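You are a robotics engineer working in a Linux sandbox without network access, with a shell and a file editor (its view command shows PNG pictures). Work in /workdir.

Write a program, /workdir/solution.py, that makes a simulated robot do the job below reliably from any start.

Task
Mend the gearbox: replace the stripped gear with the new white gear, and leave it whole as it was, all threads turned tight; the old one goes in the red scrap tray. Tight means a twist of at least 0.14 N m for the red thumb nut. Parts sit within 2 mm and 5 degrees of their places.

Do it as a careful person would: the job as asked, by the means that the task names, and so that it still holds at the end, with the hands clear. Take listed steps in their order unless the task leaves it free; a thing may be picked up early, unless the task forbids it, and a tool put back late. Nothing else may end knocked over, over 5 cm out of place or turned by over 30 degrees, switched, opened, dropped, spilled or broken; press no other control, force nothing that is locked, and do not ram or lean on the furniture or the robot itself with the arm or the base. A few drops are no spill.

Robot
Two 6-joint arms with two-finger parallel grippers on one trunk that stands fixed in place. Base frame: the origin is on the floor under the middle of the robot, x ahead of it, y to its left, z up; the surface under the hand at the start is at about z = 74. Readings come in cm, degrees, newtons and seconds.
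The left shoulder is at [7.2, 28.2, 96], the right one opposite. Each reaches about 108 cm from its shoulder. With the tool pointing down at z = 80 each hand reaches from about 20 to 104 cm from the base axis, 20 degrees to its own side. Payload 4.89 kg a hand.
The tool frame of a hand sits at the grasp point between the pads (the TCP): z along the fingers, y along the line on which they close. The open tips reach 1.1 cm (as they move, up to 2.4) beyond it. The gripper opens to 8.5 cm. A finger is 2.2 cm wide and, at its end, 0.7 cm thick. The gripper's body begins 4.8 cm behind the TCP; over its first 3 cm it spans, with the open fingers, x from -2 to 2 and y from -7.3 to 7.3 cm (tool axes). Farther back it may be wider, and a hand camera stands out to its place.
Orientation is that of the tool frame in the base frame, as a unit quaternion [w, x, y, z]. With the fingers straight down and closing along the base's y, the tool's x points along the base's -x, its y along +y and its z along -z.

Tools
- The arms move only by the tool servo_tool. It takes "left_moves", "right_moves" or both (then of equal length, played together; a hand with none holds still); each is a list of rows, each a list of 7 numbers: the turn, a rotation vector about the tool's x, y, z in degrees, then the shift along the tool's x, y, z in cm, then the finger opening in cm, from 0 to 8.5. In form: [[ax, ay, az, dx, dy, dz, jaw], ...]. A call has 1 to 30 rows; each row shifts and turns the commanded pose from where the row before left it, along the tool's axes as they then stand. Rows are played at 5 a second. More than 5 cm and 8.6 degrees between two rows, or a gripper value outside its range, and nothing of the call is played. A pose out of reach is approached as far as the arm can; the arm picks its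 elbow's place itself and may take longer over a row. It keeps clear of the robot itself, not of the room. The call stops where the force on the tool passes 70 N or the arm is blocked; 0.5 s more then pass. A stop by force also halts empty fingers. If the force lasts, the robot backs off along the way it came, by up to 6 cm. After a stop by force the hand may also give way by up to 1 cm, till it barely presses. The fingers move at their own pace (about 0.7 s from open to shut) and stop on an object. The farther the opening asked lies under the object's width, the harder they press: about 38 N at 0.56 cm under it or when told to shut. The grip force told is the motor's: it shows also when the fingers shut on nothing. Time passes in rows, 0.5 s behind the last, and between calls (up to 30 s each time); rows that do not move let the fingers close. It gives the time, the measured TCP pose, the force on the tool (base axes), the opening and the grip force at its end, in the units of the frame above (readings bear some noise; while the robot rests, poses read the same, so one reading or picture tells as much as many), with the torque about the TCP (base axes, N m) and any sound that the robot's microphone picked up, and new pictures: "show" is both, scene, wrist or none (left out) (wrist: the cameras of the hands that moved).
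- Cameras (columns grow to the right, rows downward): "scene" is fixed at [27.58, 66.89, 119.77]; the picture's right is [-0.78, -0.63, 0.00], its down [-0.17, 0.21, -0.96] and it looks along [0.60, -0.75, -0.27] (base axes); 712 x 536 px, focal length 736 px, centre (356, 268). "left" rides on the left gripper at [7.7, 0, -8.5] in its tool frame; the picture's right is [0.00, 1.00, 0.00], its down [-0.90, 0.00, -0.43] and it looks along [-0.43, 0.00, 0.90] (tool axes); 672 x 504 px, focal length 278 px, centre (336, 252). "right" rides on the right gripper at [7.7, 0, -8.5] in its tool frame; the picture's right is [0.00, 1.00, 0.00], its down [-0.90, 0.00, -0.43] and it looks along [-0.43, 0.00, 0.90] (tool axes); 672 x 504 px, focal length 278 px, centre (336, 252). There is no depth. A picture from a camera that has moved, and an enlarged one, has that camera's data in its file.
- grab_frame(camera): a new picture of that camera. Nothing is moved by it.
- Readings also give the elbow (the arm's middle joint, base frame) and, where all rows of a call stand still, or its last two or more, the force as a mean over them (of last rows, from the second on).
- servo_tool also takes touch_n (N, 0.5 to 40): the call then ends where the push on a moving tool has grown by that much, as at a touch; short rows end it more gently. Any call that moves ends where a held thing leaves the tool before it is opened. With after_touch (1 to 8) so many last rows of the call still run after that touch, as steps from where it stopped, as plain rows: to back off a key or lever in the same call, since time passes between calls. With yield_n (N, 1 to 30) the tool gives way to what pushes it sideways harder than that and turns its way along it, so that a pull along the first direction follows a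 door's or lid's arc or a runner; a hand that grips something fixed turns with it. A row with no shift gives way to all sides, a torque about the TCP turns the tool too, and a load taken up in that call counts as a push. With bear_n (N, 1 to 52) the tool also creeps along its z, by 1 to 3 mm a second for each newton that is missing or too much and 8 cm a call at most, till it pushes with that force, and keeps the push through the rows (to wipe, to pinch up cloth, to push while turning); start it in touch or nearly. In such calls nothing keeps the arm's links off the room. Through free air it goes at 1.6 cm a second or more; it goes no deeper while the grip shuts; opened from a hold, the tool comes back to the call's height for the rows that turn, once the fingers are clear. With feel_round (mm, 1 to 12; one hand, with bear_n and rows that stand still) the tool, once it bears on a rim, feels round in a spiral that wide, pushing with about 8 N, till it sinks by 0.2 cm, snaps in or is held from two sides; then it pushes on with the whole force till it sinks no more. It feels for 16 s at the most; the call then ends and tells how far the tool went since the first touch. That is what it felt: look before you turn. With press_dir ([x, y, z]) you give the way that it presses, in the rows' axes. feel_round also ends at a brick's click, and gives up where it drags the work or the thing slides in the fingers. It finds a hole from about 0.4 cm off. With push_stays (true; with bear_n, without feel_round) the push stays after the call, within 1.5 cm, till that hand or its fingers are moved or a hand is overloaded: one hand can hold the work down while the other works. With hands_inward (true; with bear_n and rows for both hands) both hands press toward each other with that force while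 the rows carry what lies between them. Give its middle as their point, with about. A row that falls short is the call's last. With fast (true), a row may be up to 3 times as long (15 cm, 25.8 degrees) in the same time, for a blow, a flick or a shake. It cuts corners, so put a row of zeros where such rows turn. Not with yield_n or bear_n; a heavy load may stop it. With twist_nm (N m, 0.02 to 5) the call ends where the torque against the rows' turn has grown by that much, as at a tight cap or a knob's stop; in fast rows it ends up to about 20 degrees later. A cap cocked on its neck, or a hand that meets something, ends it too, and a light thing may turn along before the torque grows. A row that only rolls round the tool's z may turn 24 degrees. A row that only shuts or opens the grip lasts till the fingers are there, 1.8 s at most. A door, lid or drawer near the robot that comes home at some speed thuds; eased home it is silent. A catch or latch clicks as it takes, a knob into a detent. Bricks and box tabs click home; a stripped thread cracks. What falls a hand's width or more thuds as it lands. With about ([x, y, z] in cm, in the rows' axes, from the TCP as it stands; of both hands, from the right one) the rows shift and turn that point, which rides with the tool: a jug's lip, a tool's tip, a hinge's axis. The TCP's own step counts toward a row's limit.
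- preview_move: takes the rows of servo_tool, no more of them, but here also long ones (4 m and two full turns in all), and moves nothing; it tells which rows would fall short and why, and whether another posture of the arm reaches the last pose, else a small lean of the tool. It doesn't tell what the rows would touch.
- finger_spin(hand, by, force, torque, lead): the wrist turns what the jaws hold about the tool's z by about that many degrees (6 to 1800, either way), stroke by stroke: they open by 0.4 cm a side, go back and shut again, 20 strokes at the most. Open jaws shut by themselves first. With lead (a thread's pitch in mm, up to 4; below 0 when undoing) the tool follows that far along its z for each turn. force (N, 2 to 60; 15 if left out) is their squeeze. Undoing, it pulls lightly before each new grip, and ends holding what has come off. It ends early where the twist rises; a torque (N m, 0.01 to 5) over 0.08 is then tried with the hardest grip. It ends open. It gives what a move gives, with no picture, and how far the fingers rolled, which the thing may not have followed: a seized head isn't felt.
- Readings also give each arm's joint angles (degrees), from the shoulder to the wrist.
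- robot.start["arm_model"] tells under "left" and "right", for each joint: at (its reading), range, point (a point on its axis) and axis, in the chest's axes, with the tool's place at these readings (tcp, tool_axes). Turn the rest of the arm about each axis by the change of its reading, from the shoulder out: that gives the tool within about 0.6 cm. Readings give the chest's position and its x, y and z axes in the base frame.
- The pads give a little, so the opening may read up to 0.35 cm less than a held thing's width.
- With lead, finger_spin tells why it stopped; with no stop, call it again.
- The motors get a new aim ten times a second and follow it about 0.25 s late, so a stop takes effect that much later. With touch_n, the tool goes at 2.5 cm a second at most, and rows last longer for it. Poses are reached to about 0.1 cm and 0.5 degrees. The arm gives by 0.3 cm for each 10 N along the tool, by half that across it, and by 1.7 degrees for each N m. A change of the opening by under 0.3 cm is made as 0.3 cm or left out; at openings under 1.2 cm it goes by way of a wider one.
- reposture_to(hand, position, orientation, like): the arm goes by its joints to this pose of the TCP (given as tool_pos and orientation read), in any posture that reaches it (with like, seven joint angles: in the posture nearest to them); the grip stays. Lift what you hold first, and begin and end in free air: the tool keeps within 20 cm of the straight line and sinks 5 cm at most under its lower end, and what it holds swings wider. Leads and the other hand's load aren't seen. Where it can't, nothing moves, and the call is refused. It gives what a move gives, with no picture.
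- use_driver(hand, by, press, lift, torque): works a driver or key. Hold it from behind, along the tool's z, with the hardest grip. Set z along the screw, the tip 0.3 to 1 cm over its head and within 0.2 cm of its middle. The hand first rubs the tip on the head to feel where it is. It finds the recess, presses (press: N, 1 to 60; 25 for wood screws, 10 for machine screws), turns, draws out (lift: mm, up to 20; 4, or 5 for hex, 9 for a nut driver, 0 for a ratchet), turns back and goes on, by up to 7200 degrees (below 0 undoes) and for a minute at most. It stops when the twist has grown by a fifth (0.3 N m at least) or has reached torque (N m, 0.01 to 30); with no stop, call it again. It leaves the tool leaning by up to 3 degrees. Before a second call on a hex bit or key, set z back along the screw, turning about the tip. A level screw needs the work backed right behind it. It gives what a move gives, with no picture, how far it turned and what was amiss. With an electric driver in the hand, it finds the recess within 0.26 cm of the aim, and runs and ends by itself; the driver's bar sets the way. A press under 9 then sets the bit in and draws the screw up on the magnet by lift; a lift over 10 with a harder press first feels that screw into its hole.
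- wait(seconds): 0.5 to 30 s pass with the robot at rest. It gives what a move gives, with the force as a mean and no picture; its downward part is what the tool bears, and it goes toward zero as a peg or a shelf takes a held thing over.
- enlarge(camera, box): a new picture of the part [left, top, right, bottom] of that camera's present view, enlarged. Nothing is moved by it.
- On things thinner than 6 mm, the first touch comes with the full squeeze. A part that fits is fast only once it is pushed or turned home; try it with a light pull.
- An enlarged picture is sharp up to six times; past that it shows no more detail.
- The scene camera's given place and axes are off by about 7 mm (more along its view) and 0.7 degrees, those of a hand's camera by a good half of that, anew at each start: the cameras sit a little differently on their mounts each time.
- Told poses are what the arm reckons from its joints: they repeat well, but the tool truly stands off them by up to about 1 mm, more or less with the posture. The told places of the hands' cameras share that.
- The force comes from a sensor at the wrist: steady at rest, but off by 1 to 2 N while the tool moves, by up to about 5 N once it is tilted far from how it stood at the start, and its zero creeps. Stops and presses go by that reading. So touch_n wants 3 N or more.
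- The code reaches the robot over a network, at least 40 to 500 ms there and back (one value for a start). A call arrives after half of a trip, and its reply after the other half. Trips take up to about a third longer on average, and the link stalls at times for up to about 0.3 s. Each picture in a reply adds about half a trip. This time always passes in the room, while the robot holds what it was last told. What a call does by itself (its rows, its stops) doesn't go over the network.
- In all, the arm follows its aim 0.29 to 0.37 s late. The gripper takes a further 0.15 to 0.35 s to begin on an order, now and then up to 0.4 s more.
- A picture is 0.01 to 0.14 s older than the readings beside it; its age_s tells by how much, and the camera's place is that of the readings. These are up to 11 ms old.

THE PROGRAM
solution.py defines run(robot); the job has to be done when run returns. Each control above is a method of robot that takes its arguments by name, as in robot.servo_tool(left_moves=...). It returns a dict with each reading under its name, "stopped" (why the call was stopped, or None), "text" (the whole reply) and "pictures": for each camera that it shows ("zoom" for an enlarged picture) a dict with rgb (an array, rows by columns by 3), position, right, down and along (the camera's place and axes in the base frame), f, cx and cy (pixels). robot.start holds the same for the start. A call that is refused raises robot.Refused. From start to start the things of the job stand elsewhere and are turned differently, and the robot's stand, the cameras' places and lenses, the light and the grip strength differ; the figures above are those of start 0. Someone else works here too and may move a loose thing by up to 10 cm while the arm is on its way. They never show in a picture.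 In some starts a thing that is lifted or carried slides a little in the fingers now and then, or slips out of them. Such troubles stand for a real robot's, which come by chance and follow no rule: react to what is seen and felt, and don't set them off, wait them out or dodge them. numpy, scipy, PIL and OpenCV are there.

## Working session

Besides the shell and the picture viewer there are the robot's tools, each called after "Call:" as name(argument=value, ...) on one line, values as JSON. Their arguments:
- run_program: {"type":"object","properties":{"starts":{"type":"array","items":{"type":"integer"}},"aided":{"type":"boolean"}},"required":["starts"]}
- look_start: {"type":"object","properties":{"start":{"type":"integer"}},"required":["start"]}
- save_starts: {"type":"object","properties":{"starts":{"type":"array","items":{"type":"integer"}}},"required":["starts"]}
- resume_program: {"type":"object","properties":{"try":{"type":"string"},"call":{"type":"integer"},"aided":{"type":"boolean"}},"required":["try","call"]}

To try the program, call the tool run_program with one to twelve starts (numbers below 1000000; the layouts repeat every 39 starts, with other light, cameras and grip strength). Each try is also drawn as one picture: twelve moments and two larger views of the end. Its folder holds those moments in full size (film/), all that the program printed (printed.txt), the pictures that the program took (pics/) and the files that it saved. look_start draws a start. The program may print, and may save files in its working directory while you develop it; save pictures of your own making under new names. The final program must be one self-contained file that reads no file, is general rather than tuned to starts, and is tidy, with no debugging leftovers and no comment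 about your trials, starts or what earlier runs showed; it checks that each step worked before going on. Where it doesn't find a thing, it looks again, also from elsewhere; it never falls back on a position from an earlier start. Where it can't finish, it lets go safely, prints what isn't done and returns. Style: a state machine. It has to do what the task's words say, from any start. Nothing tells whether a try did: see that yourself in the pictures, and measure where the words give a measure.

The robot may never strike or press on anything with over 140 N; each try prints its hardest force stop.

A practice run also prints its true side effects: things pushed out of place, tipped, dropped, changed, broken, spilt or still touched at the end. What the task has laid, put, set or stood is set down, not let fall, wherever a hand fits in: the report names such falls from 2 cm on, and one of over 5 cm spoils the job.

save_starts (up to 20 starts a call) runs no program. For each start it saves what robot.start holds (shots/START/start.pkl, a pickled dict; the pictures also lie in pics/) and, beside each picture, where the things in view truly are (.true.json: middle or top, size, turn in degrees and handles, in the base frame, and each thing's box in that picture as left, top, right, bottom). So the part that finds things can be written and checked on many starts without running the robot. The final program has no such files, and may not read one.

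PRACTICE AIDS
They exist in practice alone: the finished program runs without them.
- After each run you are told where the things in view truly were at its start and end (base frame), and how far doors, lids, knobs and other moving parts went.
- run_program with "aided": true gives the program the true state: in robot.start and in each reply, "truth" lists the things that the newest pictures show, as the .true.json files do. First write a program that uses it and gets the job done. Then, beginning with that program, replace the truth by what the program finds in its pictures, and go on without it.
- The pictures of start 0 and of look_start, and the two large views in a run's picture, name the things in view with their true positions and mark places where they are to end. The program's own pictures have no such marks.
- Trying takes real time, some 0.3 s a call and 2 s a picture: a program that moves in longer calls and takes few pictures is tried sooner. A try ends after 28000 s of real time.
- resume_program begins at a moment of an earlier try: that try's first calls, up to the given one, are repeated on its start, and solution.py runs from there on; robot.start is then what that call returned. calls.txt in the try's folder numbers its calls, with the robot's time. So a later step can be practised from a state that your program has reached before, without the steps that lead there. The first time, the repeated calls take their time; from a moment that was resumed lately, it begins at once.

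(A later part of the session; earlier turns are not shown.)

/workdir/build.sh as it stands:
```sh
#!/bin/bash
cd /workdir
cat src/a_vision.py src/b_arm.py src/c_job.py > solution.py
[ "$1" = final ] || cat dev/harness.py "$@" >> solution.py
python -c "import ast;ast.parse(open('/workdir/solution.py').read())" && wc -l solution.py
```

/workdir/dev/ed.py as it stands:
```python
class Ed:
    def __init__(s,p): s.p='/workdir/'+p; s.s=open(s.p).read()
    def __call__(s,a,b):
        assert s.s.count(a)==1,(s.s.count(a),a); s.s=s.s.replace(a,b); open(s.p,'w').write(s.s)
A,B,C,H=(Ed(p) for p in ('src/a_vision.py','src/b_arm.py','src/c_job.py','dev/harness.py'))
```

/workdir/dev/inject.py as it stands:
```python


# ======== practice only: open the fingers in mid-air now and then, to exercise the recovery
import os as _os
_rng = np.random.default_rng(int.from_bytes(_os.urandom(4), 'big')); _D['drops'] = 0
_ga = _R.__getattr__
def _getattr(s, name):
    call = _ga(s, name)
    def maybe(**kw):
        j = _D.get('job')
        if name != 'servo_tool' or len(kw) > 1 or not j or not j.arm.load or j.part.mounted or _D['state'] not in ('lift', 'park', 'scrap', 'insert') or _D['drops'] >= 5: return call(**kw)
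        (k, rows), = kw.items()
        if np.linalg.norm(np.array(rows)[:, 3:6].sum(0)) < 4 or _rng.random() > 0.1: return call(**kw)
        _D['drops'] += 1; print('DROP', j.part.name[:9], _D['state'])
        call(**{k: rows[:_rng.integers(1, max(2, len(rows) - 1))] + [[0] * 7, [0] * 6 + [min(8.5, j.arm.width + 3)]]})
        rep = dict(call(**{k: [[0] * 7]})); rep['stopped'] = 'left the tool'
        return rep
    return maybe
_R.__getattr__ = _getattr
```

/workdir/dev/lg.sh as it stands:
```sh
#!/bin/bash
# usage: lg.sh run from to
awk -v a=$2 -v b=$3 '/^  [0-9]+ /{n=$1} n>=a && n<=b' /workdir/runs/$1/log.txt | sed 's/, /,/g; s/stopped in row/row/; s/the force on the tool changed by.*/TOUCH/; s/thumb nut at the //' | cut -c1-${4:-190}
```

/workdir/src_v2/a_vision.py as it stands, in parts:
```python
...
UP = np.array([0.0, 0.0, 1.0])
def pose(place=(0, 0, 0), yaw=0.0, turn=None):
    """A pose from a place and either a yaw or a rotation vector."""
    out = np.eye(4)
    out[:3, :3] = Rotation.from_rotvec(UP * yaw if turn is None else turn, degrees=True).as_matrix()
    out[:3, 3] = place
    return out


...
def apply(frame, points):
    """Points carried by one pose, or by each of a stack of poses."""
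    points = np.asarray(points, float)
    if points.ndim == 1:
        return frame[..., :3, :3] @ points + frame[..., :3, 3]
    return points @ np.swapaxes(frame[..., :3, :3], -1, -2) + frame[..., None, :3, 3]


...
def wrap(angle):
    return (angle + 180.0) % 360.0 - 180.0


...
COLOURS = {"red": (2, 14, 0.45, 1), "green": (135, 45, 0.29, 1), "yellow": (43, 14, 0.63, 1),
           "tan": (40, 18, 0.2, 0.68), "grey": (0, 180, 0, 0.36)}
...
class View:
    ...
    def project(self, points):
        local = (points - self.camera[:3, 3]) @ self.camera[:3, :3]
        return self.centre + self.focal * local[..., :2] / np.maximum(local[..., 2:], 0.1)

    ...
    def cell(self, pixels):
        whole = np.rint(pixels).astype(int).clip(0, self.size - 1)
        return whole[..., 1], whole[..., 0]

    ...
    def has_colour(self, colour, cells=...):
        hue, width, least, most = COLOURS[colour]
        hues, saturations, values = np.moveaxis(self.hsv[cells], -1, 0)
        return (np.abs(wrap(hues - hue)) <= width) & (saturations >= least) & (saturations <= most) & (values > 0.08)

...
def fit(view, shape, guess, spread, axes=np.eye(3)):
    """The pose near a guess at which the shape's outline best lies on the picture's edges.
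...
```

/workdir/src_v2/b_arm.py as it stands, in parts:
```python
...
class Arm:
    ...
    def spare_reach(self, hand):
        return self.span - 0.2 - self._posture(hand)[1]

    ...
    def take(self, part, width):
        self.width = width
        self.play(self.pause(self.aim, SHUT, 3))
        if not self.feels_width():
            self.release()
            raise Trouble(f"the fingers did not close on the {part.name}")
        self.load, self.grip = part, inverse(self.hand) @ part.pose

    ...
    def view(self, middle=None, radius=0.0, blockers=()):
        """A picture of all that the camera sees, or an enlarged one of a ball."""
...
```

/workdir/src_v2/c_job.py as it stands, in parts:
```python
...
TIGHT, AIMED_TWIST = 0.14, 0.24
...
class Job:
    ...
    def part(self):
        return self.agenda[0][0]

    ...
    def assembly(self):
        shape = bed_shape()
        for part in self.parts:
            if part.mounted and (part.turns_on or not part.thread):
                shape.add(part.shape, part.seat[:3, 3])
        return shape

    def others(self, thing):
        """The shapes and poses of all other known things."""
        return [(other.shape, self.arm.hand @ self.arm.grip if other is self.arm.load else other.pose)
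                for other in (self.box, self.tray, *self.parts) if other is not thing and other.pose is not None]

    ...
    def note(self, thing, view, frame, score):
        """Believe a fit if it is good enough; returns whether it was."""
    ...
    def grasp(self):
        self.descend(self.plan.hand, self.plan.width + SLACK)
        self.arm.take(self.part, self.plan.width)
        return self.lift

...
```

View /tmp/a.jpg

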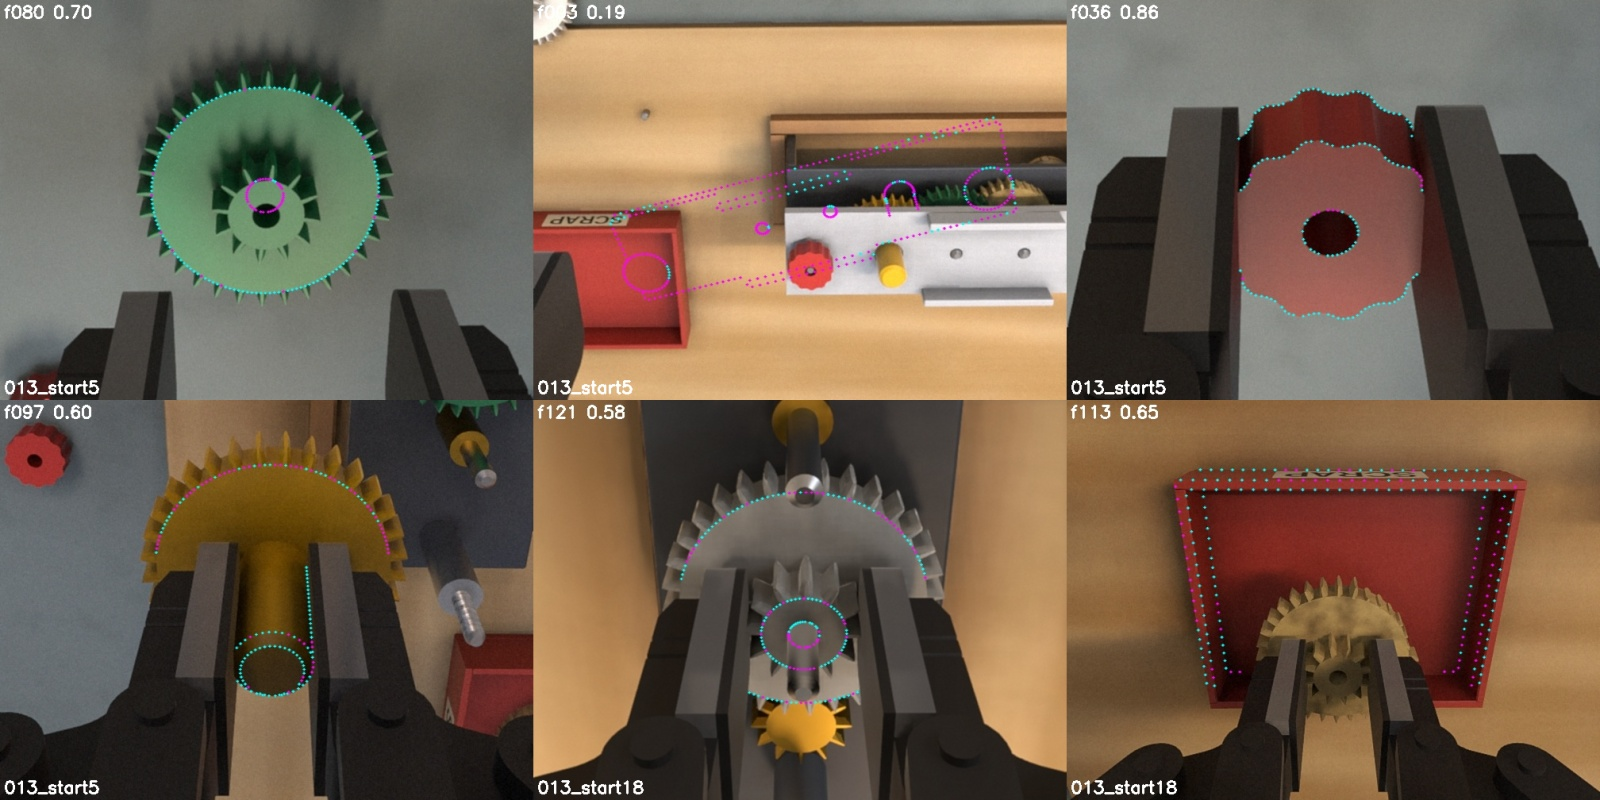

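```bash
cd /workdir && python - <<'EOF'
exec(open('/workdir/dev/ed.py').read())
A('''    def has_colour(self, colour, cells=...):
        hue, width, least, most = COLOURS[colour]
        hues, saturations, values = np.moveaxis(self.hsv[cells], -1, 0)
        return (np.abs(wrap(hues - hue)) <= width) & (saturations >= least) & (saturations <= most) & (values > 0.08)
''','''    def has_colour(self, colour, cells=..., glare=0.0):
        hue, width, least, most = COLOURS[colour]
        hues, saturations, values = np.moveaxis(self.hsv[cells], -1, 0)
        saturated = (saturations >= least * (1 - glare)) & (saturations <= most)
        return (np.abs(wrap(hues - hue)) <= width) & saturated & (values > 0.08)
''')
A('''self.cell(self.project(apply(frame, spot))))
''','''self.cell(self.project(apply(frame, spot))), glare=0.35)
''')
A('''def search(view, shape, heights, allowed):''','''def fit_near_or_far(view, shape, guess, spread, axes=np.eye(3)):
    """A fit close to the guess, unless one with thrice the spread is clearly better."""
    near, far = (fit(view, shape, guess, np.multiply(spread, factor), axes) for factor in (1, 3))
    return far if far[1] > near[1] + 0.03 else near


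def search(view, shape, heights, allowed):''')
C("self.note(thing, view, *fit(view, shape, thing.pose, spread))","self.note(thing, view, *fit_near_or_far(view, shape, thing.pose, spread))")
C('''        view = arm.view(apply(guess, shape.middle), shape.radius + 1.0)
        roll = {0: 1, 30: 10}.get(shape.period, 1.5)
        results = [fit(view, shape, guess, [doubt, doubt / 3, doubt, 5 * doubt, 30 * doubt, roll], arm.hand[:3, :3])
                   for doubt in (0.2, 0.6)]
        frame, score = results[1] if results[1][1] > results[0][1] + 0.03 else results[0]
''','''        view = arm.view(apply(guess, shape.middle), shape.radius + 1.0, self.others(self.part))
        spread = [0.2, 0.07, 0.2, 1, 6, {0: 1, 30: 10}.get(shape.period, 1.5)]
        frame, score = fit_near_or_far(view, shape, guess, spread, arm.hand[:3, :3])
''')
C('''            if part.mounted and (part.turns_on or not part.thread):
''','''            if part.mounted and not part.thread:
''')
C('''        shape, held = self.assembly(), self.arm.load
        blockers = [(held.shape, self.arm.hand @ self.arm.grip)] if held else []
''','''        shape = self.assembly()
        blockers = self.others(self.box, *(part for part in self.parts if part.mounted and not part.thread))
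''')
C('''    def others(self, thing):
        """The shapes and poses of all other known things."""''','''    def others(self, *things):
        """The shapes and poses of all known things but these."""''')
C("if other is not thing and other.pose is not None]","if other not in things and other.pose is not None]")
C("self.others(None)","self.others()")
C("return grasp.cost - 10 * direct - 0.5 * arm.spare_reach(grasp.hand) - 1.5 * (arm is self.arm)",
  "return grasp.cost - 20 * direct - 0.5 * min(arm.spare_reach(grasp.hand), 20) - 1.5 * (arm is self.arm)")
C('''            pushed = start @ pose(UP * -0.12)
            arm.take(nut, nut.width)
''','''            pushed, idle = start @ pose(UP * -0.12), arm.twist
            arm.take(nut, nut.width)
''')
C('''twist_nm=0.12)
''','''twist_nm=0.12)
            snug = snug or arm.twist - idle > TIGHT
''')
C("while most < AIMED_TWIST and len(twists) < 20:","while most < AIMED_TWIST and len(twists) < 15:")
C("most = max(most, np.mean(twists[-2:]))","most = max(most, np.mean(twists[-2:]), twists[-1] - TWIST_NOISE)")
C("TIGHT, AIMED_TWIST = 0.14, 0.24","TIGHT, AIMED_TWIST, TWIST_NOISE = 0.14, 0.24, 0.08")
EOF
./build.sh dev/inject.py
```

```text
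1629 solution.py
```

Call:
run_program(starts=[40,41,42,43,46,49,50,51,53,54,58,59], aided=true)

```text
start 40: the program ran to its end; ended at 1267 s after 461 calls; force stops 0; side effects: none; picture: runs/014_start40/film.png
truly, at the start (base frame, cm): gearbox cover middle [80.5, 3.9, 84.2], turned -90.0 degrees; white gear middle [78.1, -22.3, 76.0], turned 55.0 degrees; green gear middle [80.5, 3.0, 82.2], turned -90.0 degrees; yellow output gear middle [80.5, -0.3, 84.1], turned -90.0 degrees; red thumb nut middle [80.5, 12.0, 84.6], turned -90.0 degrees; red thumb nut middle [80.5, -4.2, 84.6], turned -90.0 degrees; stripped gear middle [80.5, 6.4, 81.3], turned -90.0 degrees; red scrap tray top [87.5, -17.5, 75.6], turned -90.0 degrees
truly, at the end (base frame, cm): gearbox cover middle [80.6, 3.8, 84.2], turned -90.0 degrees; white gear middle [80.5, 6.3, 81.3], turned 89.0 degrees; green gear middle [80.5, 3.0, 82.2], turned 90.0 degrees; yellow output gear middle [80.5, -0.4, 84.1], turned -91.0 degrees; red thumb nut middle [80.5, 12.0, 84.6], turned -111.0 degrees; red thumb nut middle [80.5, -4.2, 84.6], turned 10.0 degrees; stripped gear middle [87.6, -17.8, 76.4], turned -86.0 degrees; red scrap tray top [87.5, -17.5, 75.6], turned -90.0 degrees
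[70] DROP thumb nut park
[72] park: the thumb nut at the motor end left the fingers
[156] DROP yellow ge park
[158] park: the yellow gear left the fingers
[212] DROP stripped  scrap
[214] scrap: the stripped gear left the fingers
[238] approach: the white gear was not seen where it had been
[387] The thumb nut at the motor end is tight at 0.29 N m.
[457] The thumb nut at the output end is tight at 0.26 N m.
[461] The gearbox is mended, and the stripped gear lies in the scrap tray.
calls 461 sim 1266.9 real 2307

start 41: the program ran to its end; ended at 1134 s after 473 calls; force stops 0; side effects: none; picture: runs/014_start41/film.png
truly, at the start (base frame, cm): gearbox cover middle [70.5, 3.9, 84.2], turned -90.0 degrees; white gear middle [66.0, -20.4, 76.0], turned -90.0 degrees; green gear middle [70.5, 3.0, 82.2], turned -90.0 degrees; yellow output gear middle [70.5, -0.3, 84.1], turned -90.0 degrees; red thumb nut middle [70.5, 12.0, 84.6], turned -90.0 degrees; red thumb nut middle [70.5, -4.2, 84.6], turned -90.0 degrees; stripped gear middle [70.5, 6.4, 81.3], turned -90.0 degrees; red scrap tray top [77.5, -17.5, 75.6], turned -90.0 degrees; red scrap tray middle [77.5, -17.5, 76.3], turned -90.0 degrees; gearbox bed middle [70.5, 3.9, 80.2], turned -90.0 degrees
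truly, at the end (base frame, cm): gearbox cover middle [70.6, 4.0, 84.2], turned -90.0 degrees; white gear middle [70.5, 6.4, 81.3], turned -24.0 degrees; green gear middle [70.5, 3.1, 82.2], turned 87.0 degrees; yellow output gear middle [70.5, -0.3, 84.1], turned -91.0 degrees; red thumb nut middle [70.5, 12.0, 84.6], turned -22.0 degrees; red thumb nut middle [70.5, -4.2, 84.6], turned -21.0 degrees; stripped gear middle [77.6, -17.4, 76.4], turned -107.0 degrees; red scrap tray top [77.5, -17.5, 75.6], turned -90.0 degrees; red shop rag middle [69.7, -46.4, 75.9], its own corners [[67.0, -46.1, 74.1], [62.8, -42.6, 77.1], [63.8, -48.9, 77.4], [79.9, -54.3, 74.1]], 26% lying open
[104] DROP thumb nut park
[106] park: the thumb nut at the output end left the fingers
[202] scrap: the stripped gear left the fingers
[297] DROP cover lift
[299] lift: the cover left the fingers
[390] The thumb nut at the motor end is tight at 0.25 N m.
[400] insert: the thumb nut at the output end left the fingers
[469] The thumb nut at the output end is tight at 0.24 N m.
[473] The gearbox is mended, and the stripped gear lies in the scrap tray.
calls 473 sim 1133.5 real 2309

start 42: the program ran to its end; ended at 1220 s after 511 calls; force stops 0; side effects: none; picture: runs/014_start42/film.png
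truly, at the start (base frame, cm): gearbox cover middle [80.5, -1.1, 84.2], turned -90.0 degrees; white gear middle [76.1, -27.2, 76.0], turned 12.0 degrees; green gear middle [80.5, -1.9, 82.2], turned -90.0 degrees; yellow output gear middle [80.5, -5.3, 84.1], turned -90.0 degrees; red thumb nut middle [80.5, 7.0, 84.6], turned -90.0 degrees; red thumb nut middle [80.5, -9.2, 84.6], turned -90.0 degrees; stripped gear middle [80.5, 1.4, 81.3], turned -90.0 degrees; red scrap tray top [87.5, -22.5, 75.6], turned -90.0 degrees; red shop rag middle [79.8, -51.4, 75.9], its own corners [[77.1, -51.0, 74.1], [72.9, -47.6, 77.1], [73.8, -53.9, 77.4], [89.9, -59.3, 74.1]], 26% lying open; red scrap tray middle [87.5, -22.5, 76.3], turned -90.0 degrees; gearbox bed middle [80.5, -1.1, 80.2], turned -90.0 degrees
truly, at the end (base frame, cm): gearbox cover middle [80.6, -1.0, 84.2], turned -90.0 degrees; white gear middle [80.5, 1.4, 81.3], turned -67.0 degrees; green gear middle [80.5, -2.0, 82.2], turned 180.0 degrees; yellow output gear middle [80.5, -5.3, 84.1], turned -122.0 degrees; red thumb nut middle [80.5, 7.0, 84.6], turned -78.0 degrees; red thumb nut middle [80.5, -9.2, 84.6], turned 44.0 degrees; stripped gear middle [87.8, -22.8, 76.4], turned -90.0 degrees; red scrap tray top [87.5, -22.5, 75.6], turned -90.0 degrees
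[195] DROP white gea insert
[197] insert: the white gear left the fingers
[211] DROP white gea insert
[213] insert: the white gear left the fingers
[223] DROP white gea lift
[225] lift: the white gear left the fingers
[311] DROP yellow ge insert
[313] insert: the yellow gear left the fingers
[329] park: no free surface was felt for the yellow gear
[443] The thumb nut at the motor end is tight at 0.25 N m.
[507] The thumb nut at the output end is tight at 0.24 N m.
[511] The gearbox is mended, and the stripped gear lies in the scrap tray.
calls 511 sim 1220.4 real 2395

start 43: the program ran to its end; ended at 1136 s after 468 calls; force stops 0; side effects: none; picture: runs/014_start43/film.png
truly, at the start (base frame, cm): gearbox cover middle [75.5, -1.1, 84.2], turned -90.0 degrees; white gear middle [69.5, -21.3, 76.0], turned -135.0 degrees; green gear middle [75.5, -2.0, 82.2], turned -90.0 degrees; yellow output gear middle [75.5, -5.3, 84.1], turned -90.0 degrees; red thumb nut middle [75.5, 7.0, 84.6], turned -90.0 degrees; red thumb nut middle [75.5, -9.2, 84.6], turned -90.0 degrees; stripped gear middle [75.5, 1.4, 81.3], turned -90.0 degrees; red scrap tray top [82.5, -22.5, 75.6], turned -90.0 degrees; red scrap tray middle [82.5, -22.5, 76.3], turned -90.0 degrees; gearbox bed middle [75.5, -1.1, 80.2], turned -90.0 degrees; red shop rag middle [74.7, -51.4, 75.9], its own corners [[72.0, -51.1, 74.1], [67.8, -47.6, 77.1], [68.8, -53.9, 77.4], [84.9, -59.3, 74.1]], 26% lying open; gearbox board middle [82.5, -1.0, 75.1], turned -90.0 degrees
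truly, at the end (base frame, cm): gearbox cover middle [75.5, -1.1, 84.2], turned -90.0 degrees; white gear middle [75.5, 1.3, 81.3], turned -137.0 degrees; green gear middle [75.5, -2.0, 82.2], turned 86.0 degrees; yellow output gear middle [75.5, -5.3, 84.1], turned -87.0 degrees; red thumb nut middle [75.5, 7.0, 84.6], turned 160.0 degrees; red thumb nut middle [75.5, -9.2, 84.6], turned -172.0 degrees; stripped gear middle [82.5, -22.5, 76.4], turned -86.0 degrees; red scrap tray top [82.5, -22.5, 75.6], turned -90.0 degrees
[103] DROP thumb nut park
[105] park: the thumb nut at the output end left the fingers
[172] DROP green gea park
[174] park: the green gear left the fingers
[206] DROP stripped  scrap
[208] scrap: the stripped gear left the fingers
[261] lift: the green gear left the fingers
[313] DROP cover insert
[315] insert: the cover left the fingers
[395] The thumb nut at the motor end is tight at 0.29 N m.
[464] The thumb nut at the output end is tight at 0.26 N m.
[468] The gearbox is mended, and the stripped gear lies in the scrap tray.
calls 468 sim 1135.7 real 2205

start 46: the program ran to its end; ended at 277 s after 110 calls; force stops 0; side effects: gb nut0 on the floor; picture: runs/014_start46/film.png
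truly, at the start (base frame, cm): gearbox cover middle [85.5, 3.9, 84.2], turned -90.0 degrees; white gear middle [75.4, -14.5, 75.7], turned 25.0 degrees; green gear middle [85.5, 3.0, 82.2], turned -90.0 degrees; yellow output gear middle [85.5, -0.3, 84.1], turned -90.0 degrees; red thumb nut middle [85.5, 12.0, 84.6], turned -90.0 degrees; red thumb nut middle [85.5, -4.2, 84.6], turned -90.0 degrees; stripped gear middle [85.5, 6.4, 81.3], turned -90.0 degrees; red scrap tray top [92.5, -17.5, 75.6], turned -90.0 degrees; gearbox bed middle [85.5, 3.9, 80.2], turned -90.0 degrees; red scrap tray middle [92.5, -17.5, 76.3], turned -90.0 degrees
truly, at the end (base frame, cm): gearbox cover middle [85.5, 3.9, 84.2], turned -90.0 degrees; white gear middle [75.4, -14.5, 75.7], turned 25.0 degrees; green gear middle [85.5, 3.0, 82.2], turned -90.0 degrees; yellow output gear middle [85.5, -0.3, 84.1], turned -90.0 degrees; red thumb nut middle [36.5, 13.8, 0.7], turned 164.0 degrees; red thumb nut middle [85.5, -4.2, 84.6], turned -90.0 degrees; stripped gear middle [85.5, 6.3, 81.3], turned -90.0 degrees; red scrap tray top [92.5, -17.5, 75.6], turned -90.0 degrees
[69] DROP thumb nut park
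[71] park: the thumb nut at the motor end left the fingers
[83] DROP thumb nut park
[85] park: the thumb nut at the motor end left the fingers
[90] approach: no hand can get at the thumb nut at the motor end
[92] approach: no hand can get at the thumb nut at the motor end
[94] approach: no hand can get at the thumb nut at the motor end
[96] approach: no hand can get at the thumb nut at the motor end
[98] approach: no hand can get at the thumb nut at the motor end
[100] approach: no hand can get at the thumb nut at the motor end
[103] approach: no hand can get at the thumb nut at the motor end
[105] approach: no hand can get at the thumb nut at the motor end
[107] approach: no hand can get at the thumb nut at the motor end
[109] approach: no hand can get at the thumb nut at the motor end
[109] Not done: the thumb nut at the motor end to the table; the thumb nut at the output end to the table; the cover to the table; the yellow gear to the table; the green gear to the table; the stripped gear to the tray; the white gear to the seat; the green gear to the seat; the yellow gear to the seat; the cover to the seat; the thumb nut at the motor end to the seat; the thumb nut at the output end to the seat.
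calls 110 sim 276.6 real 514

start 49: the program ran to its end; ended at 1309 s after 496 calls; force stops 0; side effects: none; picture: runs/014_start49/film.png
truly, at the start (base frame, cm): gearbox cover middle [80.5, 3.9, 84.2], turned -90.0 degrees; white gear middle [71.8, -15.9, 76.0], turned -99.0 degrees; green gear middle [80.5, 3.0, 82.2], turned -90.0 degrees; yellow output gear middle [80.5, -0.3, 84.1], turned -90.0 degrees; red thumb nut middle [80.5, 12.0, 84.6], turned -90.0 degrees; red thumb nut middle [80.5, -4.2, 84.6], turned -90.0 degrees; stripped gear middle [80.5, 6.4, 81.3], turned -90.0 degrees; red scrap tray top [87.5, -17.5, 75.6], turned -90.0 degrees; gearbox bed middle [80.5, 3.9, 80.2], turned -90.0 degrees
truly, at the end (base frame, cm): gearbox cover middle [80.6, 3.9, 84.2], turned -90.0 degrees; white gear middle [80.5, 6.3, 81.3], turned -159.0 degrees; green gear middle [80.5, 3.0, 82.2], turned 83.0 degrees; yellow output gear middle [80.5, -0.3, 84.1], turned -87.0 degrees; red thumb nut middle [80.5, 12.0, 84.6], turned 133.0 degrees; red thumb nut middle [80.5, -4.2, 84.6], turned -12.0 degrees; stripped gear middle [87.8, -17.3, 76.4], turned -39.0 degrees; red scrap tray top [87.5, -17.5, 75.6], turned -90.0 degrees
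[124] park: the cover left the fingers
[137] DROP cover park
[139] park: the cover left the fingers
[216] scrap: no free surface was felt for the stripped gear
[237] DROP stripped  scrap
[239] scrap: the stripped gear left the fingers
[357] approach: the thumb nut at the motor end could not be approached
[426] The thumb nut at the motor end is tight at 0.27 N m.
[492] The thumb nut at the output end is tight at 0.26 N m.
[496] The gearbox is mended, and the stripped gear lies in the scrap tray.
calls 496 sim 1309.2 real 2459

start 50: the program ran to its end; ended at 596 s after 264 calls; force stops 0; side effects: gb first is still touched; picture: runs/014_start50/film.png
truly, at the start (base frame, cm): gearbox cover middle [75.5, -6.1, 84.2], turned -90.0 degrees; white gear middle [66.1, -24.7, 75.9], turned -19.0 degrees; green gear middle [75.5, -7.0, 82.2], turned -90.0 degrees; yellow output gear middle [75.5, -10.3, 84.1], turned -90.0 degrees; red thumb nut middle [75.5, 2.0, 84.6], turned -90.0 degrees; red thumb nut middle [75.5, -14.2, 84.6], turned -90.0 degrees; stripped gear middle [75.5, -3.6, 81.3], turned -90.0 degrees; red scrap tray top [82.5, -27.5, 75.6], turned -90.0 degrees; gearbox bed middle [75.5, -6.1, 80.2], turned -90.0 degrees; red scrap tray middle [82.5, -27.5, 76.3], turned -90.0 degrees; gearbox board middle [82.5, -6.0, 75.1], turned -90.0 degrees
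truly, at the end (base frame, cm): gearbox cover middle [51.5, -6.1, 74.8], turned -90.0 degrees; white gear middle [61.1, -6.1, 103.0], turned 159.0 degrees; green gear middle [58.5, 7.9, 74.8], turned -90.0 degrees; yellow output gear middle [61.4, -7.1, 75.8], turned -90.0 degrees; red thumb nut middle [61.5, 1.8, 74.7], turned -153.0 degrees; red thumb nut middle [61.5, -14.1, 74.7], turned 176.0 degrees; stripped gear middle [82.4, -27.4, 76.4], turned -91.0 degrees; red scrap tray top [82.5, -27.5, 75.6], turned -90.0 degrees; gearbox bed middle [75.5, -6.1, 80.2], turned -90.0 degrees; gearbox board middle [82.5, -6.0, 75.1], turned -90.0 degrees; red scrap tray middle [82.5, -27.5, 76.3], turned -90.0 degrees
[181] scrap: no free surface was felt for the stripped gear
[226] DROP white gea insert
[228] insert: the white gear left the fingers
[242] park: there is no free place for the white gear
[244] park: there is no free place for the white gear
[246] park: there is no free place for the white gear
[248] park: there is no free place for the white gear
[250] park: there is no free place for the white gear
[252] park: there is no free place for the white gear
[254] park: there is no free place for the white gear
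[256] park: there is no free place for the white gear
[258] park: there is no free place for the white gear
[260] park: there is no free place for the white gear
[262] park: there is no free place for the white gear
[262] Not done: the white gear to the seat; the green gear to the seat; the yellow gear to the seat; the cover to the seat; the thumb nut at the motor end to the seat; the thumb nut at the output end to the seat.
[264] give_up: there is no free place for the white gear
calls 264 sim 596.2 real 1170

start 51: the program ran to its end; ended at 993 s after 427 calls; force stops 0; side effects: none; picture: runs/014_start51/film.png
truly, at the start (base frame, cm): gearbox cover middle [75.5, -1.1, 84.2], turned -90.0 degrees; white gear middle [72.4, -23.7, 76.0], turned -177.0 degrees; green gear middle [75.5, -2.0, 82.2], turned -90.0 degrees; yellow output gear middle [75.5, -5.3, 84.1], turned -90.0 degrees; red thumb nut middle [75.5, 7.0, 84.6], turned -90.0 degrees; red thumb nut middle [75.5, -9.2, 84.6], turned -90.0 degrees; stripped gear middle [75.5, 1.4, 81.3], turned -90.0 degrees; red scrap tray top [82.5, -22.5, 75.6], turned -90.0 degrees; gearbox bed middle [75.5, -1.1, 80.2], turned -90.0 degrees
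truly, at the end (base frame, cm): gearbox cover middle [75.5, -1.1, 84.2], turned -90.0 degrees; white gear middle [75.5, 1.3, 81.3], turned -179.0 degrees; green gear middle [75.5, -2.0, 82.2], turned 76.0 degrees; yellow output gear middle [75.5, -5.3, 84.1], turned -86.0 degrees; red thumb nut middle [75.5, 7.0, 84.6], turned 156.0 degrees; red thumb nut middle [75.5, -9.2, 84.6], turned -50.0 degrees; stripped gear middle [82.6, -22.5, 76.4], turned -89.0 degrees; red scrap tray top [82.5, -22.5, 75.6], turned -90.0 degrees
[189] DROP stripped  scrap
[191] scrap: the stripped gear left the fingers
[286] DROP cover insert
[288] insert: the cover left the fingers
[357] The thumb nut at the motor end is tight at 0.31 N m.
[423] The thumb nut at the output end is tight at 0.24 N m.
[427] The gearbox is mended, and the stripped gear lies in the scrap tray.
calls 427 sim 992.6 real 1971

start 53: the program ran to its end; ended at 1134 s after 495 calls; force stops 0; side effects: none; picture: runs/014_start53/film.png
truly, at the start (base frame, cm): gearbox cover middle [80.5, 3.9, 84.2], turned -90.0 degrees; white gear middle [78.3, -18.2, 76.0], turned -60.0 degrees; green gear middle [80.5, 3.0, 82.2], turned -90.0 degrees; yellow output gear middle [80.5, -0.3, 84.1], turned -90.0 degrees; red thumb nut middle [80.5, 12.0, 84.6], turned -90.0 degrees; red thumb nut middle [80.5, -4.2, 84.6], turned -90.0 degrees; stripped gear middle [80.5, 6.4, 81.3], turned -90.0 degrees; red scrap tray top [87.5, -17.5, 75.6], turned -90.0 degrees; red scrap tray middle [87.5, -17.5, 76.3], turned -90.0 degrees; red shop rag middle [79.7, -46.4, 75.9], its own corners [[77.0, -46.1, 74.1], [72.8, -42.6, 77.1], [73.8, -48.9, 77.4], [89.9, -54.3, 74.1]], 26% lying open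; gearbox bed middle [80.5, 3.9, 80.2], turned -90.0 degrees
truly, at the end (base frame, cm): gearbox cover middle [80.6, 4.0, 84.2], turned -90.0 degrees; white gear middle [80.5, 6.4, 81.3], turned -66.0 degrees; green gear middle [80.5, 3.1, 82.2], turned 149.0 degrees; yellow output gear middle [80.5, -0.3, 84.1], turned -91.0 degrees; red thumb nut middle [80.5, 12.0, 84.6], turned -110.0 degrees; red thumb nut middle [80.5, -4.2, 84.6], turned 157.0 degrees; stripped gear middle [87.5, -17.4, 76.4], turned -89.0 degrees; red scrap tray top [87.5, -17.5, 75.6], turned -90.0 degrees
[141] DROP yellow ge park
[143] park: the yellow gear left the fingers
[217] insert: the white gear left the fingers
[248] DROP green gea insert
[250] insert: the green gear left the fingers
[259] DROP green gea lift
[261] lift: the green gear left the fingers
[308] grasp: the hand touched something on its way to the cover
[401] The thumb nut at the motor end is tight at 0.27 N m.
[405] approach: the thumb nut at the output end was not seen where it had been
[420] DROP thumb nut insert
[422] insert: the thumb nut at the output end left the fingers
[491] The thumb nut at the output end is tight at 0.29 N m.
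[495] The gearbox is mended, and the stripped gear lies in the scrap tray.
calls 495 sim 1133.7 real 2272

start 54: the program ran to its end; ended at 807 s after 303 calls; force stops 0; side effects: none; picture: runs/014_start54/film.png
truly, at the start (base frame, cm): gearbox cover middle [75.5, 3.9, 84.2], turned -90.0 degrees; white gear middle [68.5, -12.6, 76.0], turned 111.0 degrees; green gear middle [75.5, 3.0, 82.2], turned -90.0 degrees; yellow output gear middle [75.5, -0.3, 84.1], turned -90.0 degrees; red thumb nut middle [75.5, 12.0, 84.6], turned -90.0 degrees; red thumb nut middle [75.5, -4.2, 84.6], turned -90.0 degrees; stripped gear middle [75.5, 6.4, 81.3], turned -90.0 degrees; red scrap tray top [82.5, -17.5, 75.6], turned -90.0 degrees; red shop rag middle [74.7, -46.4, 75.9], its own corners [[72.0, -46.1, 74.1], [67.8, -42.6, 77.1], [68.8, -48.9, 77.4], [84.9, -54.3, 74.1]], 26% lying open; red scrap tray middle [82.5, -17.5, 76.3], turned -90.0 degrees
truly, at the end (base frame, cm): gearbox cover middle [51.6, 3.8, 74.8], turned -90.0 degrees; white gear middle [68.5, -12.6, 76.0], turned 111.0 degrees; green gear middle [58.5, -10.2, 74.8], turned -90.0 degrees; yellow output gear middle [61.5, 2.8, 75.8], turned -90.0 degrees; red thumb nut middle [61.4, 11.7, 74.7], turned -154.0 degrees; red thumb nut middle [61.4, -4.1, 74.7], turned -34.0 degrees; stripped gear middle [54.3, 18.8, 74.8], turned -83.0 degrees; red scrap tray top [82.5, -17.5, 75.6], turned -90.0 degrees
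[128] DROP cover park
[130] park: the cover left the fingers
[203] scrap: no free surface was felt for the stripped gear
[207] DROP stripped  park
[209] park: the stripped gear left the fingers
[221] scrap: the scrap tray is out of reach
[239] scrap: the scrap tray is out of reach
[257] scrap: the scrap tray is out of reach
[275] scrap: the scrap tray is out of reach
[293] scrap: the scrap tray is out of reach
[301] Not done: the stripped gear to the tray; the white gear to the seat; the green gear to the seat; the yellow gear to the seat; the cover to the seat; the thumb nut at the motor end to the seat; the thumb nut at the output end to the seat.
calls 303 sim 806.7 real 1561

start 58: the program ran to its end; ended at 1125 s after 463 calls; force stops 0; side effects: none; picture: runs/014_start58/film.png
truly, at the start (base frame, cm): gearbox cover middle [75.5, -1.1, 84.2], turned -90.0 degrees; white gear middle [68.0, -24.1, 76.0], turned 57.0 degrees; green gear middle [75.5, -2.0, 82.2], turned -90.0 degrees; yellow output gear middle [75.5, -5.3, 84.1], turned -90.0 degrees; red thumb nut middle [75.5, 7.0, 84.6], turned -90.0 degrees; red thumb nut middle [75.5, -9.2, 84.6], turned -90.0 degrees; stripped gear middle [75.5, 1.4, 81.3], turned -90.0 degrees; red scrap tray top [80.4, -22.1, 75.6], turned 128.0 degrees; gearbox bed middle [75.5, -1.1, 80.2], turned -90.0 degrees; red scrap tray middle [80.4, -22.1, 76.3], turned 128.0 degrees
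truly, at the end (base frame, cm): gearbox cover middle [75.5, -1.1, 84.2], turned -90.0 degrees; white gear middle [75.5, 1.3, 81.3], turned 135.0 degrees; green gear middle [75.5, -2.0, 82.2], turned 93.0 degrees; yellow output gear middle [75.5, -5.3, 84.1], turned -82.0 degrees; red thumb nut middle [75.5, 7.0, 84.6], turned -20.0 degrees; red thumb nut middle [75.5, -9.2, 84.6], turned 104.0 degrees; stripped gear middle [80.9, -22.7, 76.4], turned 102.0 degrees; red scrap tray top [80.7, -22.5, 75.6], turned 125.0 degrees
[177] DROP stripped  scrap
[179] scrap: the stripped gear left the fingers
[184] approach: the stripped gear was not seen where it had been
[280] DROP yellow ge lift
[282] lift: the yellow gear left the fingers
[391] The thumb nut at the motor end is tight at 0.26 N m.
[459] The thumb nut at the output end is tight at 0.25 N m.
[463] The gearbox is mended, and the stripped gear lies in the scrap tray.
calls 463 sim 1125.4 real 2315

start 59: the program ran to its end; ended at 1052 s after 463 calls; force stops 0; side effects: none; picture: runs/014_start59/film.png
truly, at the start (base frame, cm): gearbox cover middle [85.5, -1.1, 84.2], turned -90.0 degrees; white gear middle [79.7, -25.0, 76.0], turned 43.0 degrees; green gear middle [85.5, -2.0, 82.2], turned -90.0 degrees; yellow output gear middle [85.5, -5.3, 84.1], turned -90.0 degrees; red thumb nut middle [85.5, 7.0, 84.6], turned -90.0 degrees; red thumb nut middle [85.5, -9.2, 84.6], turned -90.0 degrees; stripped gear middle [85.5, 1.4, 81.3], turned -90.0 degrees; red scrap tray top [95.4, 6.5, 75.6], turned -85.0 degrees
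truly, at the end (base frame, cm): gearbox cover middle [85.6, -1.1, 84.2], turned -90.0 degrees; white gear middle [85.5, 1.3, 81.3], turned 135.0 degrees; green gear middle [85.5, -2.0, 82.2], turned 94.0 degrees; yellow output gear middle [85.5, -5.3, 84.1], turned -93.0 degrees; red thumb nut middle [85.5, 7.0, 84.6], turned -49.0 degrees; red thumb nut middle [85.5, -9.2, 84.6], turned 12.0 degrees; stripped gear middle [94.6, 6.7, 76.4], turned -163.0 degrees; red scrap tray top [95.4, 6.5, 75.6], turned -85.0 degrees
[70] park: the thumb nut at the motor end left the fingers
[151] DROP yellow ge park
[153] park: the yellow gear left the fingers
[203] DROP stripped  scrap
[205] scrap: the stripped gear left the fingers
[235] lift: the white gear left the fingers
[389] The thumb nut at the motor end is tight at 0.29 N m.
[458] The thumb nut at the output end is tight at 0.25 N m.
[463] The gearbox is mended, and the stripped gear lies in the scrap tray.
calls 463 sim 1052.0 real 2115
```

```bash
cd /workdir; grep -h "r7.1" runs/014_start{49,50,54}/log.txt | cut -c1-170 | sed 's/, /,/g'| head -14; dev/lg.sh 014_start46 84 91 170; dev/lg.sh 014_start49 338 360 170 | grep -v "^  [0-9]"; dev/lg.sh 014_start42 318 333 170
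```

```text
    f018 r7.1 s0.89 v0.51 c1.00 [87.95,-17.91,74.69] y-89.7 a[-1.0,-0.4] moved [1.04,-0.85,-0.77] true red scra [-0.43,0.42,0.51] -90.0 0
    f073 r7.1 s0.68 v0.72 c1.00 [87.7,-17.28,74.28] y-89.7 a[1.3,0.1] moved [-0.25,0.63,-0.41] true red scra [-0.22,-0.22,0.92] -90.0 0
    f074 r7.1 s0.57 v0.69 c1.00 [87.18,-17.45,75.15] y-90.2 a[-1.8,-0.4] moved [-0.77,0.46,0.47] true red scra [0.36,-0.04,0.05] -90.0 0
    f075 r7.1 s0.72 v0.72 c1.00 [87.71,-17.35,74.33] y-89.8 a[1.4,0.1] moved [0.01,-0.07,0.05] true red scra [-0.24,-0.16,0.87] -90.0 0
    f076 r7.1 s0.72 v0.72 c1.00 [87.71,-17.35,74.33] y-89.8 a[1.4,0.1] moved [0.01,-0.07,0.05] true red scra [-0.24,-0.16,0.87] -90.0 0
    f088 r7.1 s0.70 v0.76 c1.00 [87.37,-17.54,74.8] y-90.0 a[0.1,-1.1] moved [-0.34,-0.2,0.47] true red scra [0.13,0.06,0.4] -90.0 0
    f089 r7.1 s0.67 v0.76 c1.00 [87.37,-17.49,75.37] y-90.0 a[2.6,-0.2] moved [-0.35,-0.15,1.04] true red scra [0.08,-0.01,-0.17] -90.0 0
    f157 r7.1 s0.83 v1.00 c1.00 [87.45,-17.48,75.22] y-89.9 a[-0.3,0.0] moved [0.08,0.07,0.42] true red scra [0.06,-0.03,-0.02] -90.0 0
    f158 r7.1 s0.75 v1.00 c1.00 [87.49,-17.82,75.11] y-89.8 a[-1.2,-0.0] moved [0.12,-0.28,0.31] true red scra [0.03,0.32,0.09] -90.0 0
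    f018 r7.1 s0.84 v0.57 c1.00 [83.32,-28.18,73.84] y-90.2 a[0.1,0.4] moved [1.41,-0.88,-1.7] true red scra [-0.82,0.67,1.36] -90.0 0
    f065 r7.1 s0.58 v0.78 c1.00 [83.19,-28.01,73.92] y-90.3 a[1.4,0.4] moved [-0.14,0.17,0.08] true red scra [-0.71,0.5,1.28] -90.0 0
    f066 r7.1 s0.62 v0.78 c1.00 [83.05,-27.87,74.26] y-90.0 a[0.7,-0.2] moved [-0.28,0.31,0.42] true red scra [-0.56,0.38,0.94] -90.0 0
    f075 r7.1 s0.67 v0.67 c1.00 [82.7,-27.38,74.6] y-90.1 a[0.1,-0.0] moved [-0.34,0.49,0.35] true red scra [-0.21,-0.12,0.6] -90.0 0
    f076 r7.1 s0.78 v0.66 c1.00 [82.35,-27.41,74.81] y-90.1 a[-0.5,-0.2] moved [-0.7,0.46,0.55] true red scra [0.16,-0.09,0.39] -90.0 0
  84 195.8 l n4 [71.53,11.9,84.53] y89.8 a[1.3,-0.2] F [0.21,0.09,-0.14] Tz 0.01 o 5.08 0.1  
  85 197.6 l n1 [71.54,11.9,84.54] y89.8 a[1.3,-0.2] F [0.16,0.13,0.1] Tz 0.0 o 0.0 33.2  {'heard': 'thud,thud,thud'}
PRINT park: the motor end left the fingers
== locate motor end table [85] t=197.6
== find motor end table [85] t=197.6
  87 199.7 l n4 [71.53,11.91,89.44] y89.8 a[1.3,-0.2] F [-0.36,0.45,-0.26] Tz 0.0 o 0.0 33.3  
  88 202.1 l n8 [74.56,11.82,94.05] y0.3 a[0.2,0.1] F [-0.53,0.44,-0.52] Tz -0.01 o 8.53 0.0  
    f029 r1.1 s0.71 v0.60 c1.00 [88.98,-13.66,76.54] y36.9 a[-45.3,-0.2] FLIP moved [0.5,1.76,2.0] true red scra [4.07,-3.83,0.18] -90.0 0
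== approach motor end table [90] t=202.1
PRINT approach: no hand can get at the motor end
== locate motor end table [90] t=202.1
== find motor end table [90] t=202.1
    f030 r1.1 s0.84 v0.52 c1.00 [88.75,-20.73,76.48] y43.4 a[-45.6,0.0] FLIP moved [0.28,-0.32,-0.54] true red scra [4.31,3.23,0.24] -90.0 0
== approach motor end table [92] t=202.1
PRINT approach: no hand can get at the motor end
== locate motor end table [92] t=202.1
== find motor end table [92] t=202.1
    f031 r1.1 s0.69 v0.40 c1.00 [89.13,-20.81,76.36] y42.2 a[-45.3,0.2] FLIP moved [0.65,-0.28,-0.67] true red scra [3.93,3.3,0.37] -90.0 0
== approach motor end table [94] t=202.1
PRINT approach: no hand can get at the motor end
== locate motor end table [94] t=202.1
== find motor end table [94] t=202.1
    f032 r1.1 s0.73 v0.54 c1.00 [89.04,-13.74,76.48] y37.4 a[-45.3,-0.2] FLIP moved [8.16,-8.19,-7.59] true red scra [4.02,-3.76,0.25] -90.0 0
== approach motor end table [96] t=202.1
PRINT approach: no hand can get at the motor end
== locate motor end table [96] t=202.1
== find motor end table [96] t=202.1
    f033 r1.1 s0.69 v0.68 c1.00 [89.05,-13.06,76.48] y30.7 a[-46.5,1.3] FLIP moved [8.19,-7.33,-7.61] true red scra [4.02,-4.45,0.23] -90.0 0
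== approach motor end table [98] t=202.1
PRINT approach: no hand can get at the motor end
== locate motor end table [98] t=202.1
== find motor end table [98] t=202.1
    f034 r1.1 s0.82 v0.42 c1.00 [88.83,-21.14,76.38] y43.7 a[-45.3,0.0] FLIP moved [0.34,-0.81,-0.62] true red scra [4.22,3.64,0.35] -90.0 0
== approach motor end table [100] t=202.1
PRINT approach: no hand can get at the motor end
== locate motor end table [100] t=202.1
== find motor end table [100] t=202.1
    f035 r1.1 s0.70 v0.57 c0.57 [89.0,-15.15,76.52] y38.8 a[-45.3,-0.1] FLIP moved [8.13,-9.59,-7.55] true red scra [4.05,-2.35,0.21] -90.0 0
    f036 r1.1 s0.85 v0.44 c1.00 [88.95,-21.57,76.24] y45.5 a[-45.2,-0.4] FLIP moved [0.48,-1.06,-0.78] true red scra [4.1,4.07,0.49] -90.0 0
== approach motor end table [103] t=202.1
PRINT approach: no hand can get at the motor end
== locate motor end table [103] t=202.1
== find motor end table [103] t=202.1
    f037 r1.1 s0.70 v0.78 c1.00 [88.92,-12.93,76.62] y34.1 a[-45.5,0.2] FLIP moved [8.06,-7.29,-7.46] true red scra [4.13,-4.57,0.11] -90.0 0
== approach motor end table [105] t=202.1
PRINT approach: no hand can get at the motor end
== locate motor end table [105] t=202.1
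== find motor end table [105] t=202.1
    f038 r1.1 s0.74 v0.48 c1.00 [89.16,-13.9,76.33] y36.1 a[-45.0,-0.4] FLIP moved [8.3,-8.57,-7.76] true red scra [3.89,-3.6,0.41] -90.0 0
== approach motor end table [107] t=202.1
PRINT approach: no hand can get at the motor end
== locate motor end table [107] t=202.1
== find motor end table [107] t=202.1
    f039 r1.1 s0.69 v0.57 c0.71 [89.0,-15.06,76.53] y38.3 a[-45.2,-0.1] FLIP moved [8.1,-9.34,-7.55] true red scra [4.05,-2.44,0.2] -90.0 0
== approach motor end table [109] t=202.1
PRINT approach: no hand can get at the motor end
== give_up motor end table [109] t=202.1
PRINT Not done: the motor end to the table; the thumb nut at the output end to the table; the cover to the table; the yellow gear to the table; the green gear to the tabl
    f127 r1.1 s0.88 v1.00 c1.00 [66.58,11.83,73.99] y-150.1 a[-0.2,-0.1] moved [0.03,0.03,0.0] true red thum [0.02,-0.03,0.01] -154.0 0
    f128 r1.1 s0.89 v1.00 c1.00 [66.57,11.79,73.96] y180.0 a[-0.2,-0.2] moved [-0.01,-0.04,-0.03] true red thum [0.03,0.01,0.04] -154.0 0
    f129 r1.1 s0.88 v1.00 c1.00 [66.56,11.82,73.98] y-120.0 a[0.0,-0.3] moved [-0.01,0.03,0.02] true red thum [0.04,-0.01,0.02] -154.0 0
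    f130 r1.1 s0.88 v1.00 c1.00 [66.56,11.79,73.98] y-90.0 a[0.2,-0.3] moved [0.0,-0.02,-0.0] true red thum [0.04,0.01,0.02] -154.0 0
    f131 r1.1 s0.88 v1.00 c1.00 [66.54,11.8,73.97] y-60.0 a[0.3,-0.2] moved [-0.02,0.01,-0.01] true red thum [0.06,-0.0,0.03] -154.0 0
PRINT approach: the motor end could not be approached
== locate motor end seat [357] t=952.8
== find motor end seat [357] t=952.8
    f132 r1.1 s0.88 v1.00 c1.00 [66.54,11.8,73.96] y-60.0 a[0.3,-0.1] moved [-0.18,0.15,-0.4] true red thum [0.06,-0.0,0.04] -154.0 0
== approach motor end seat [359] t=952.8
  319 783.0 r n4 [67.44,-0.32,80.09] y39.2 a[-24.0,-23.1] F [0.22,1.31,1.34] Tz -0.04 o 6.12 0.0  
  320 785.7 r n10 touch_n=6 [68.6,0.9,77.55] y39.2 a[-24.0,-23.1] F [0.11,0.84,1.68] Tz -0.01 o 6.12 0.0  
  321 787.4 r n3 [68.6,0.89,77.55] y39.2 a[-24.0,-23.1] F [0.01,0.82,1.74] Tz -0.03 o 5.04 43.4  
== lift yellow gear seat [321] t=787.4
  322 790.0 r n9 touch_n=4.5 [67.81,0.11,79.25] y39.2 a[-24.0,-23.1] F [0.54,1.42,0.94] Tz -0.05 o 5.04 43.3  
  323 792.1 r n7 [67.82,0.1,90.47] y39.2 a[-24.0,-23.1] F [0.19,0.96,0.85] Tz -0.06 o 5.04 43.5  
== carry yellow gear seat [323] t=792.1
== measure_grip yellow gear seat [323] t=792.1
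    f120 r2.55 s0.68 v1.00 c1.00 [68.84,1.04,89.46] y34.6 a[-36.6,-28.7] FLIP moved [-0.01,0.02,0.06] true yellow o [-0.09,0.07,-0.01] -92.0 125
    f121 r2.55 s0.68 v1.00 c1.00 [68.84,1.04,89.46] y34.6 a[-36.7,-28.7] FLIP moved [-0.01,0.02,0.06] true yellow o [-0.09,0.07,-0.01] -92.0 125
    grip [0.54,0.01,-1.63] y-180.0 a[-57.3,-0.0] FLIP
== park yellow gear seat [324] t=792.1
  325 795.0 r n3 [67.83,0.1,91.53] y39.2 a[-24.0,-23.1] F [0.13,1.24,0.8] Tz -0.05 o 5.04 43.1  
  326 800.7 r n25 [61.31,-19.84,91.57] y-25.0 a[48.9,-22.8] F [0.28,-1.18,3.1] Tz -0.01 o 5.04 42.9  
  327 802.8 r n7 [61.29,-19.85,78.93] y-25.2 a[48.8,-22.7] F [0.67,-1.18,2.4] Tz -0.08 o 5.04 43.0  
== measure_grip yellow gear seat [327] t=802.8
    f122 r2.55 s0.77 v1.00 c1.00 [60.01,-19.25,77.94] y155.0 a[-17.6,8.6] moved [-0.07,0.03,0.07] true yellow o [-0.05,0.08,-0.03] -58.0 20
    f123 r2.55 s0.82 v1.00 c1.00 [60.01,-19.25,77.94] y148.6 a[-17.6,8.6] moved [-0.07,0.03,0.08] true yellow o [-0.05,0.08,-0.03] -58.0 20
    grip [0.44,0.01,-1.67] y-180.0 a[-57.3,0.0]
  329 805.8 r n9 touch_n=5 [61.27,-19.83,76.95] y-25.2 a[48.8,-22.7] F [0.1,-1.3,3.5] Tz -0.04 o 5.04 43.5 row 8 (right hand): TOUCH
PRINT park: no free surface was felt for the yellow gear
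== park yellow gear seat [329] t=805.8
  330 808.8 r n7 [61.31,-19.75,91.57] y-25.2 a[48.8,-22.7] F [0.36,-1.32,3.03] Tz -0.06 o 5.04 42.8  
  331 810.1 r n3 [59.32,-20.79,91.55] y-25.7 a[48.6,-23.0] F [0.26,-1.15,1.88] Tz 0.02 o 5.04 43.6  
  332 812.2 r n7 [59.36,-20.86,78.86] y-25.8 a[48.6,-23.2] F [0.5,-1.46,2.34] Tz -0.07 o 5.04 43.1  
== measure_grip yellow gear seat [332] t=812.2
    f124 r2.55 s0.78 v1.00 c1.00 [58.1,-20.28,77.9] y154.5 a[-17.5,8.8] moved [0.02,-0.03,0.03] true yellow o [-0.05,0.0,0.0] -58.0 20
    f125 r2.55 s0.82 v1.00 c1.00 [58.1,-20.28,77.91] y147.4 a[-17.5,8.8] moved [0.02,-0.03,0.03] true yellow o [-0.05,0.0,0.0] -58.0 20
    grip [0.42,-0.02,-1.63] y180.0 a[-57.3,0.1]
```

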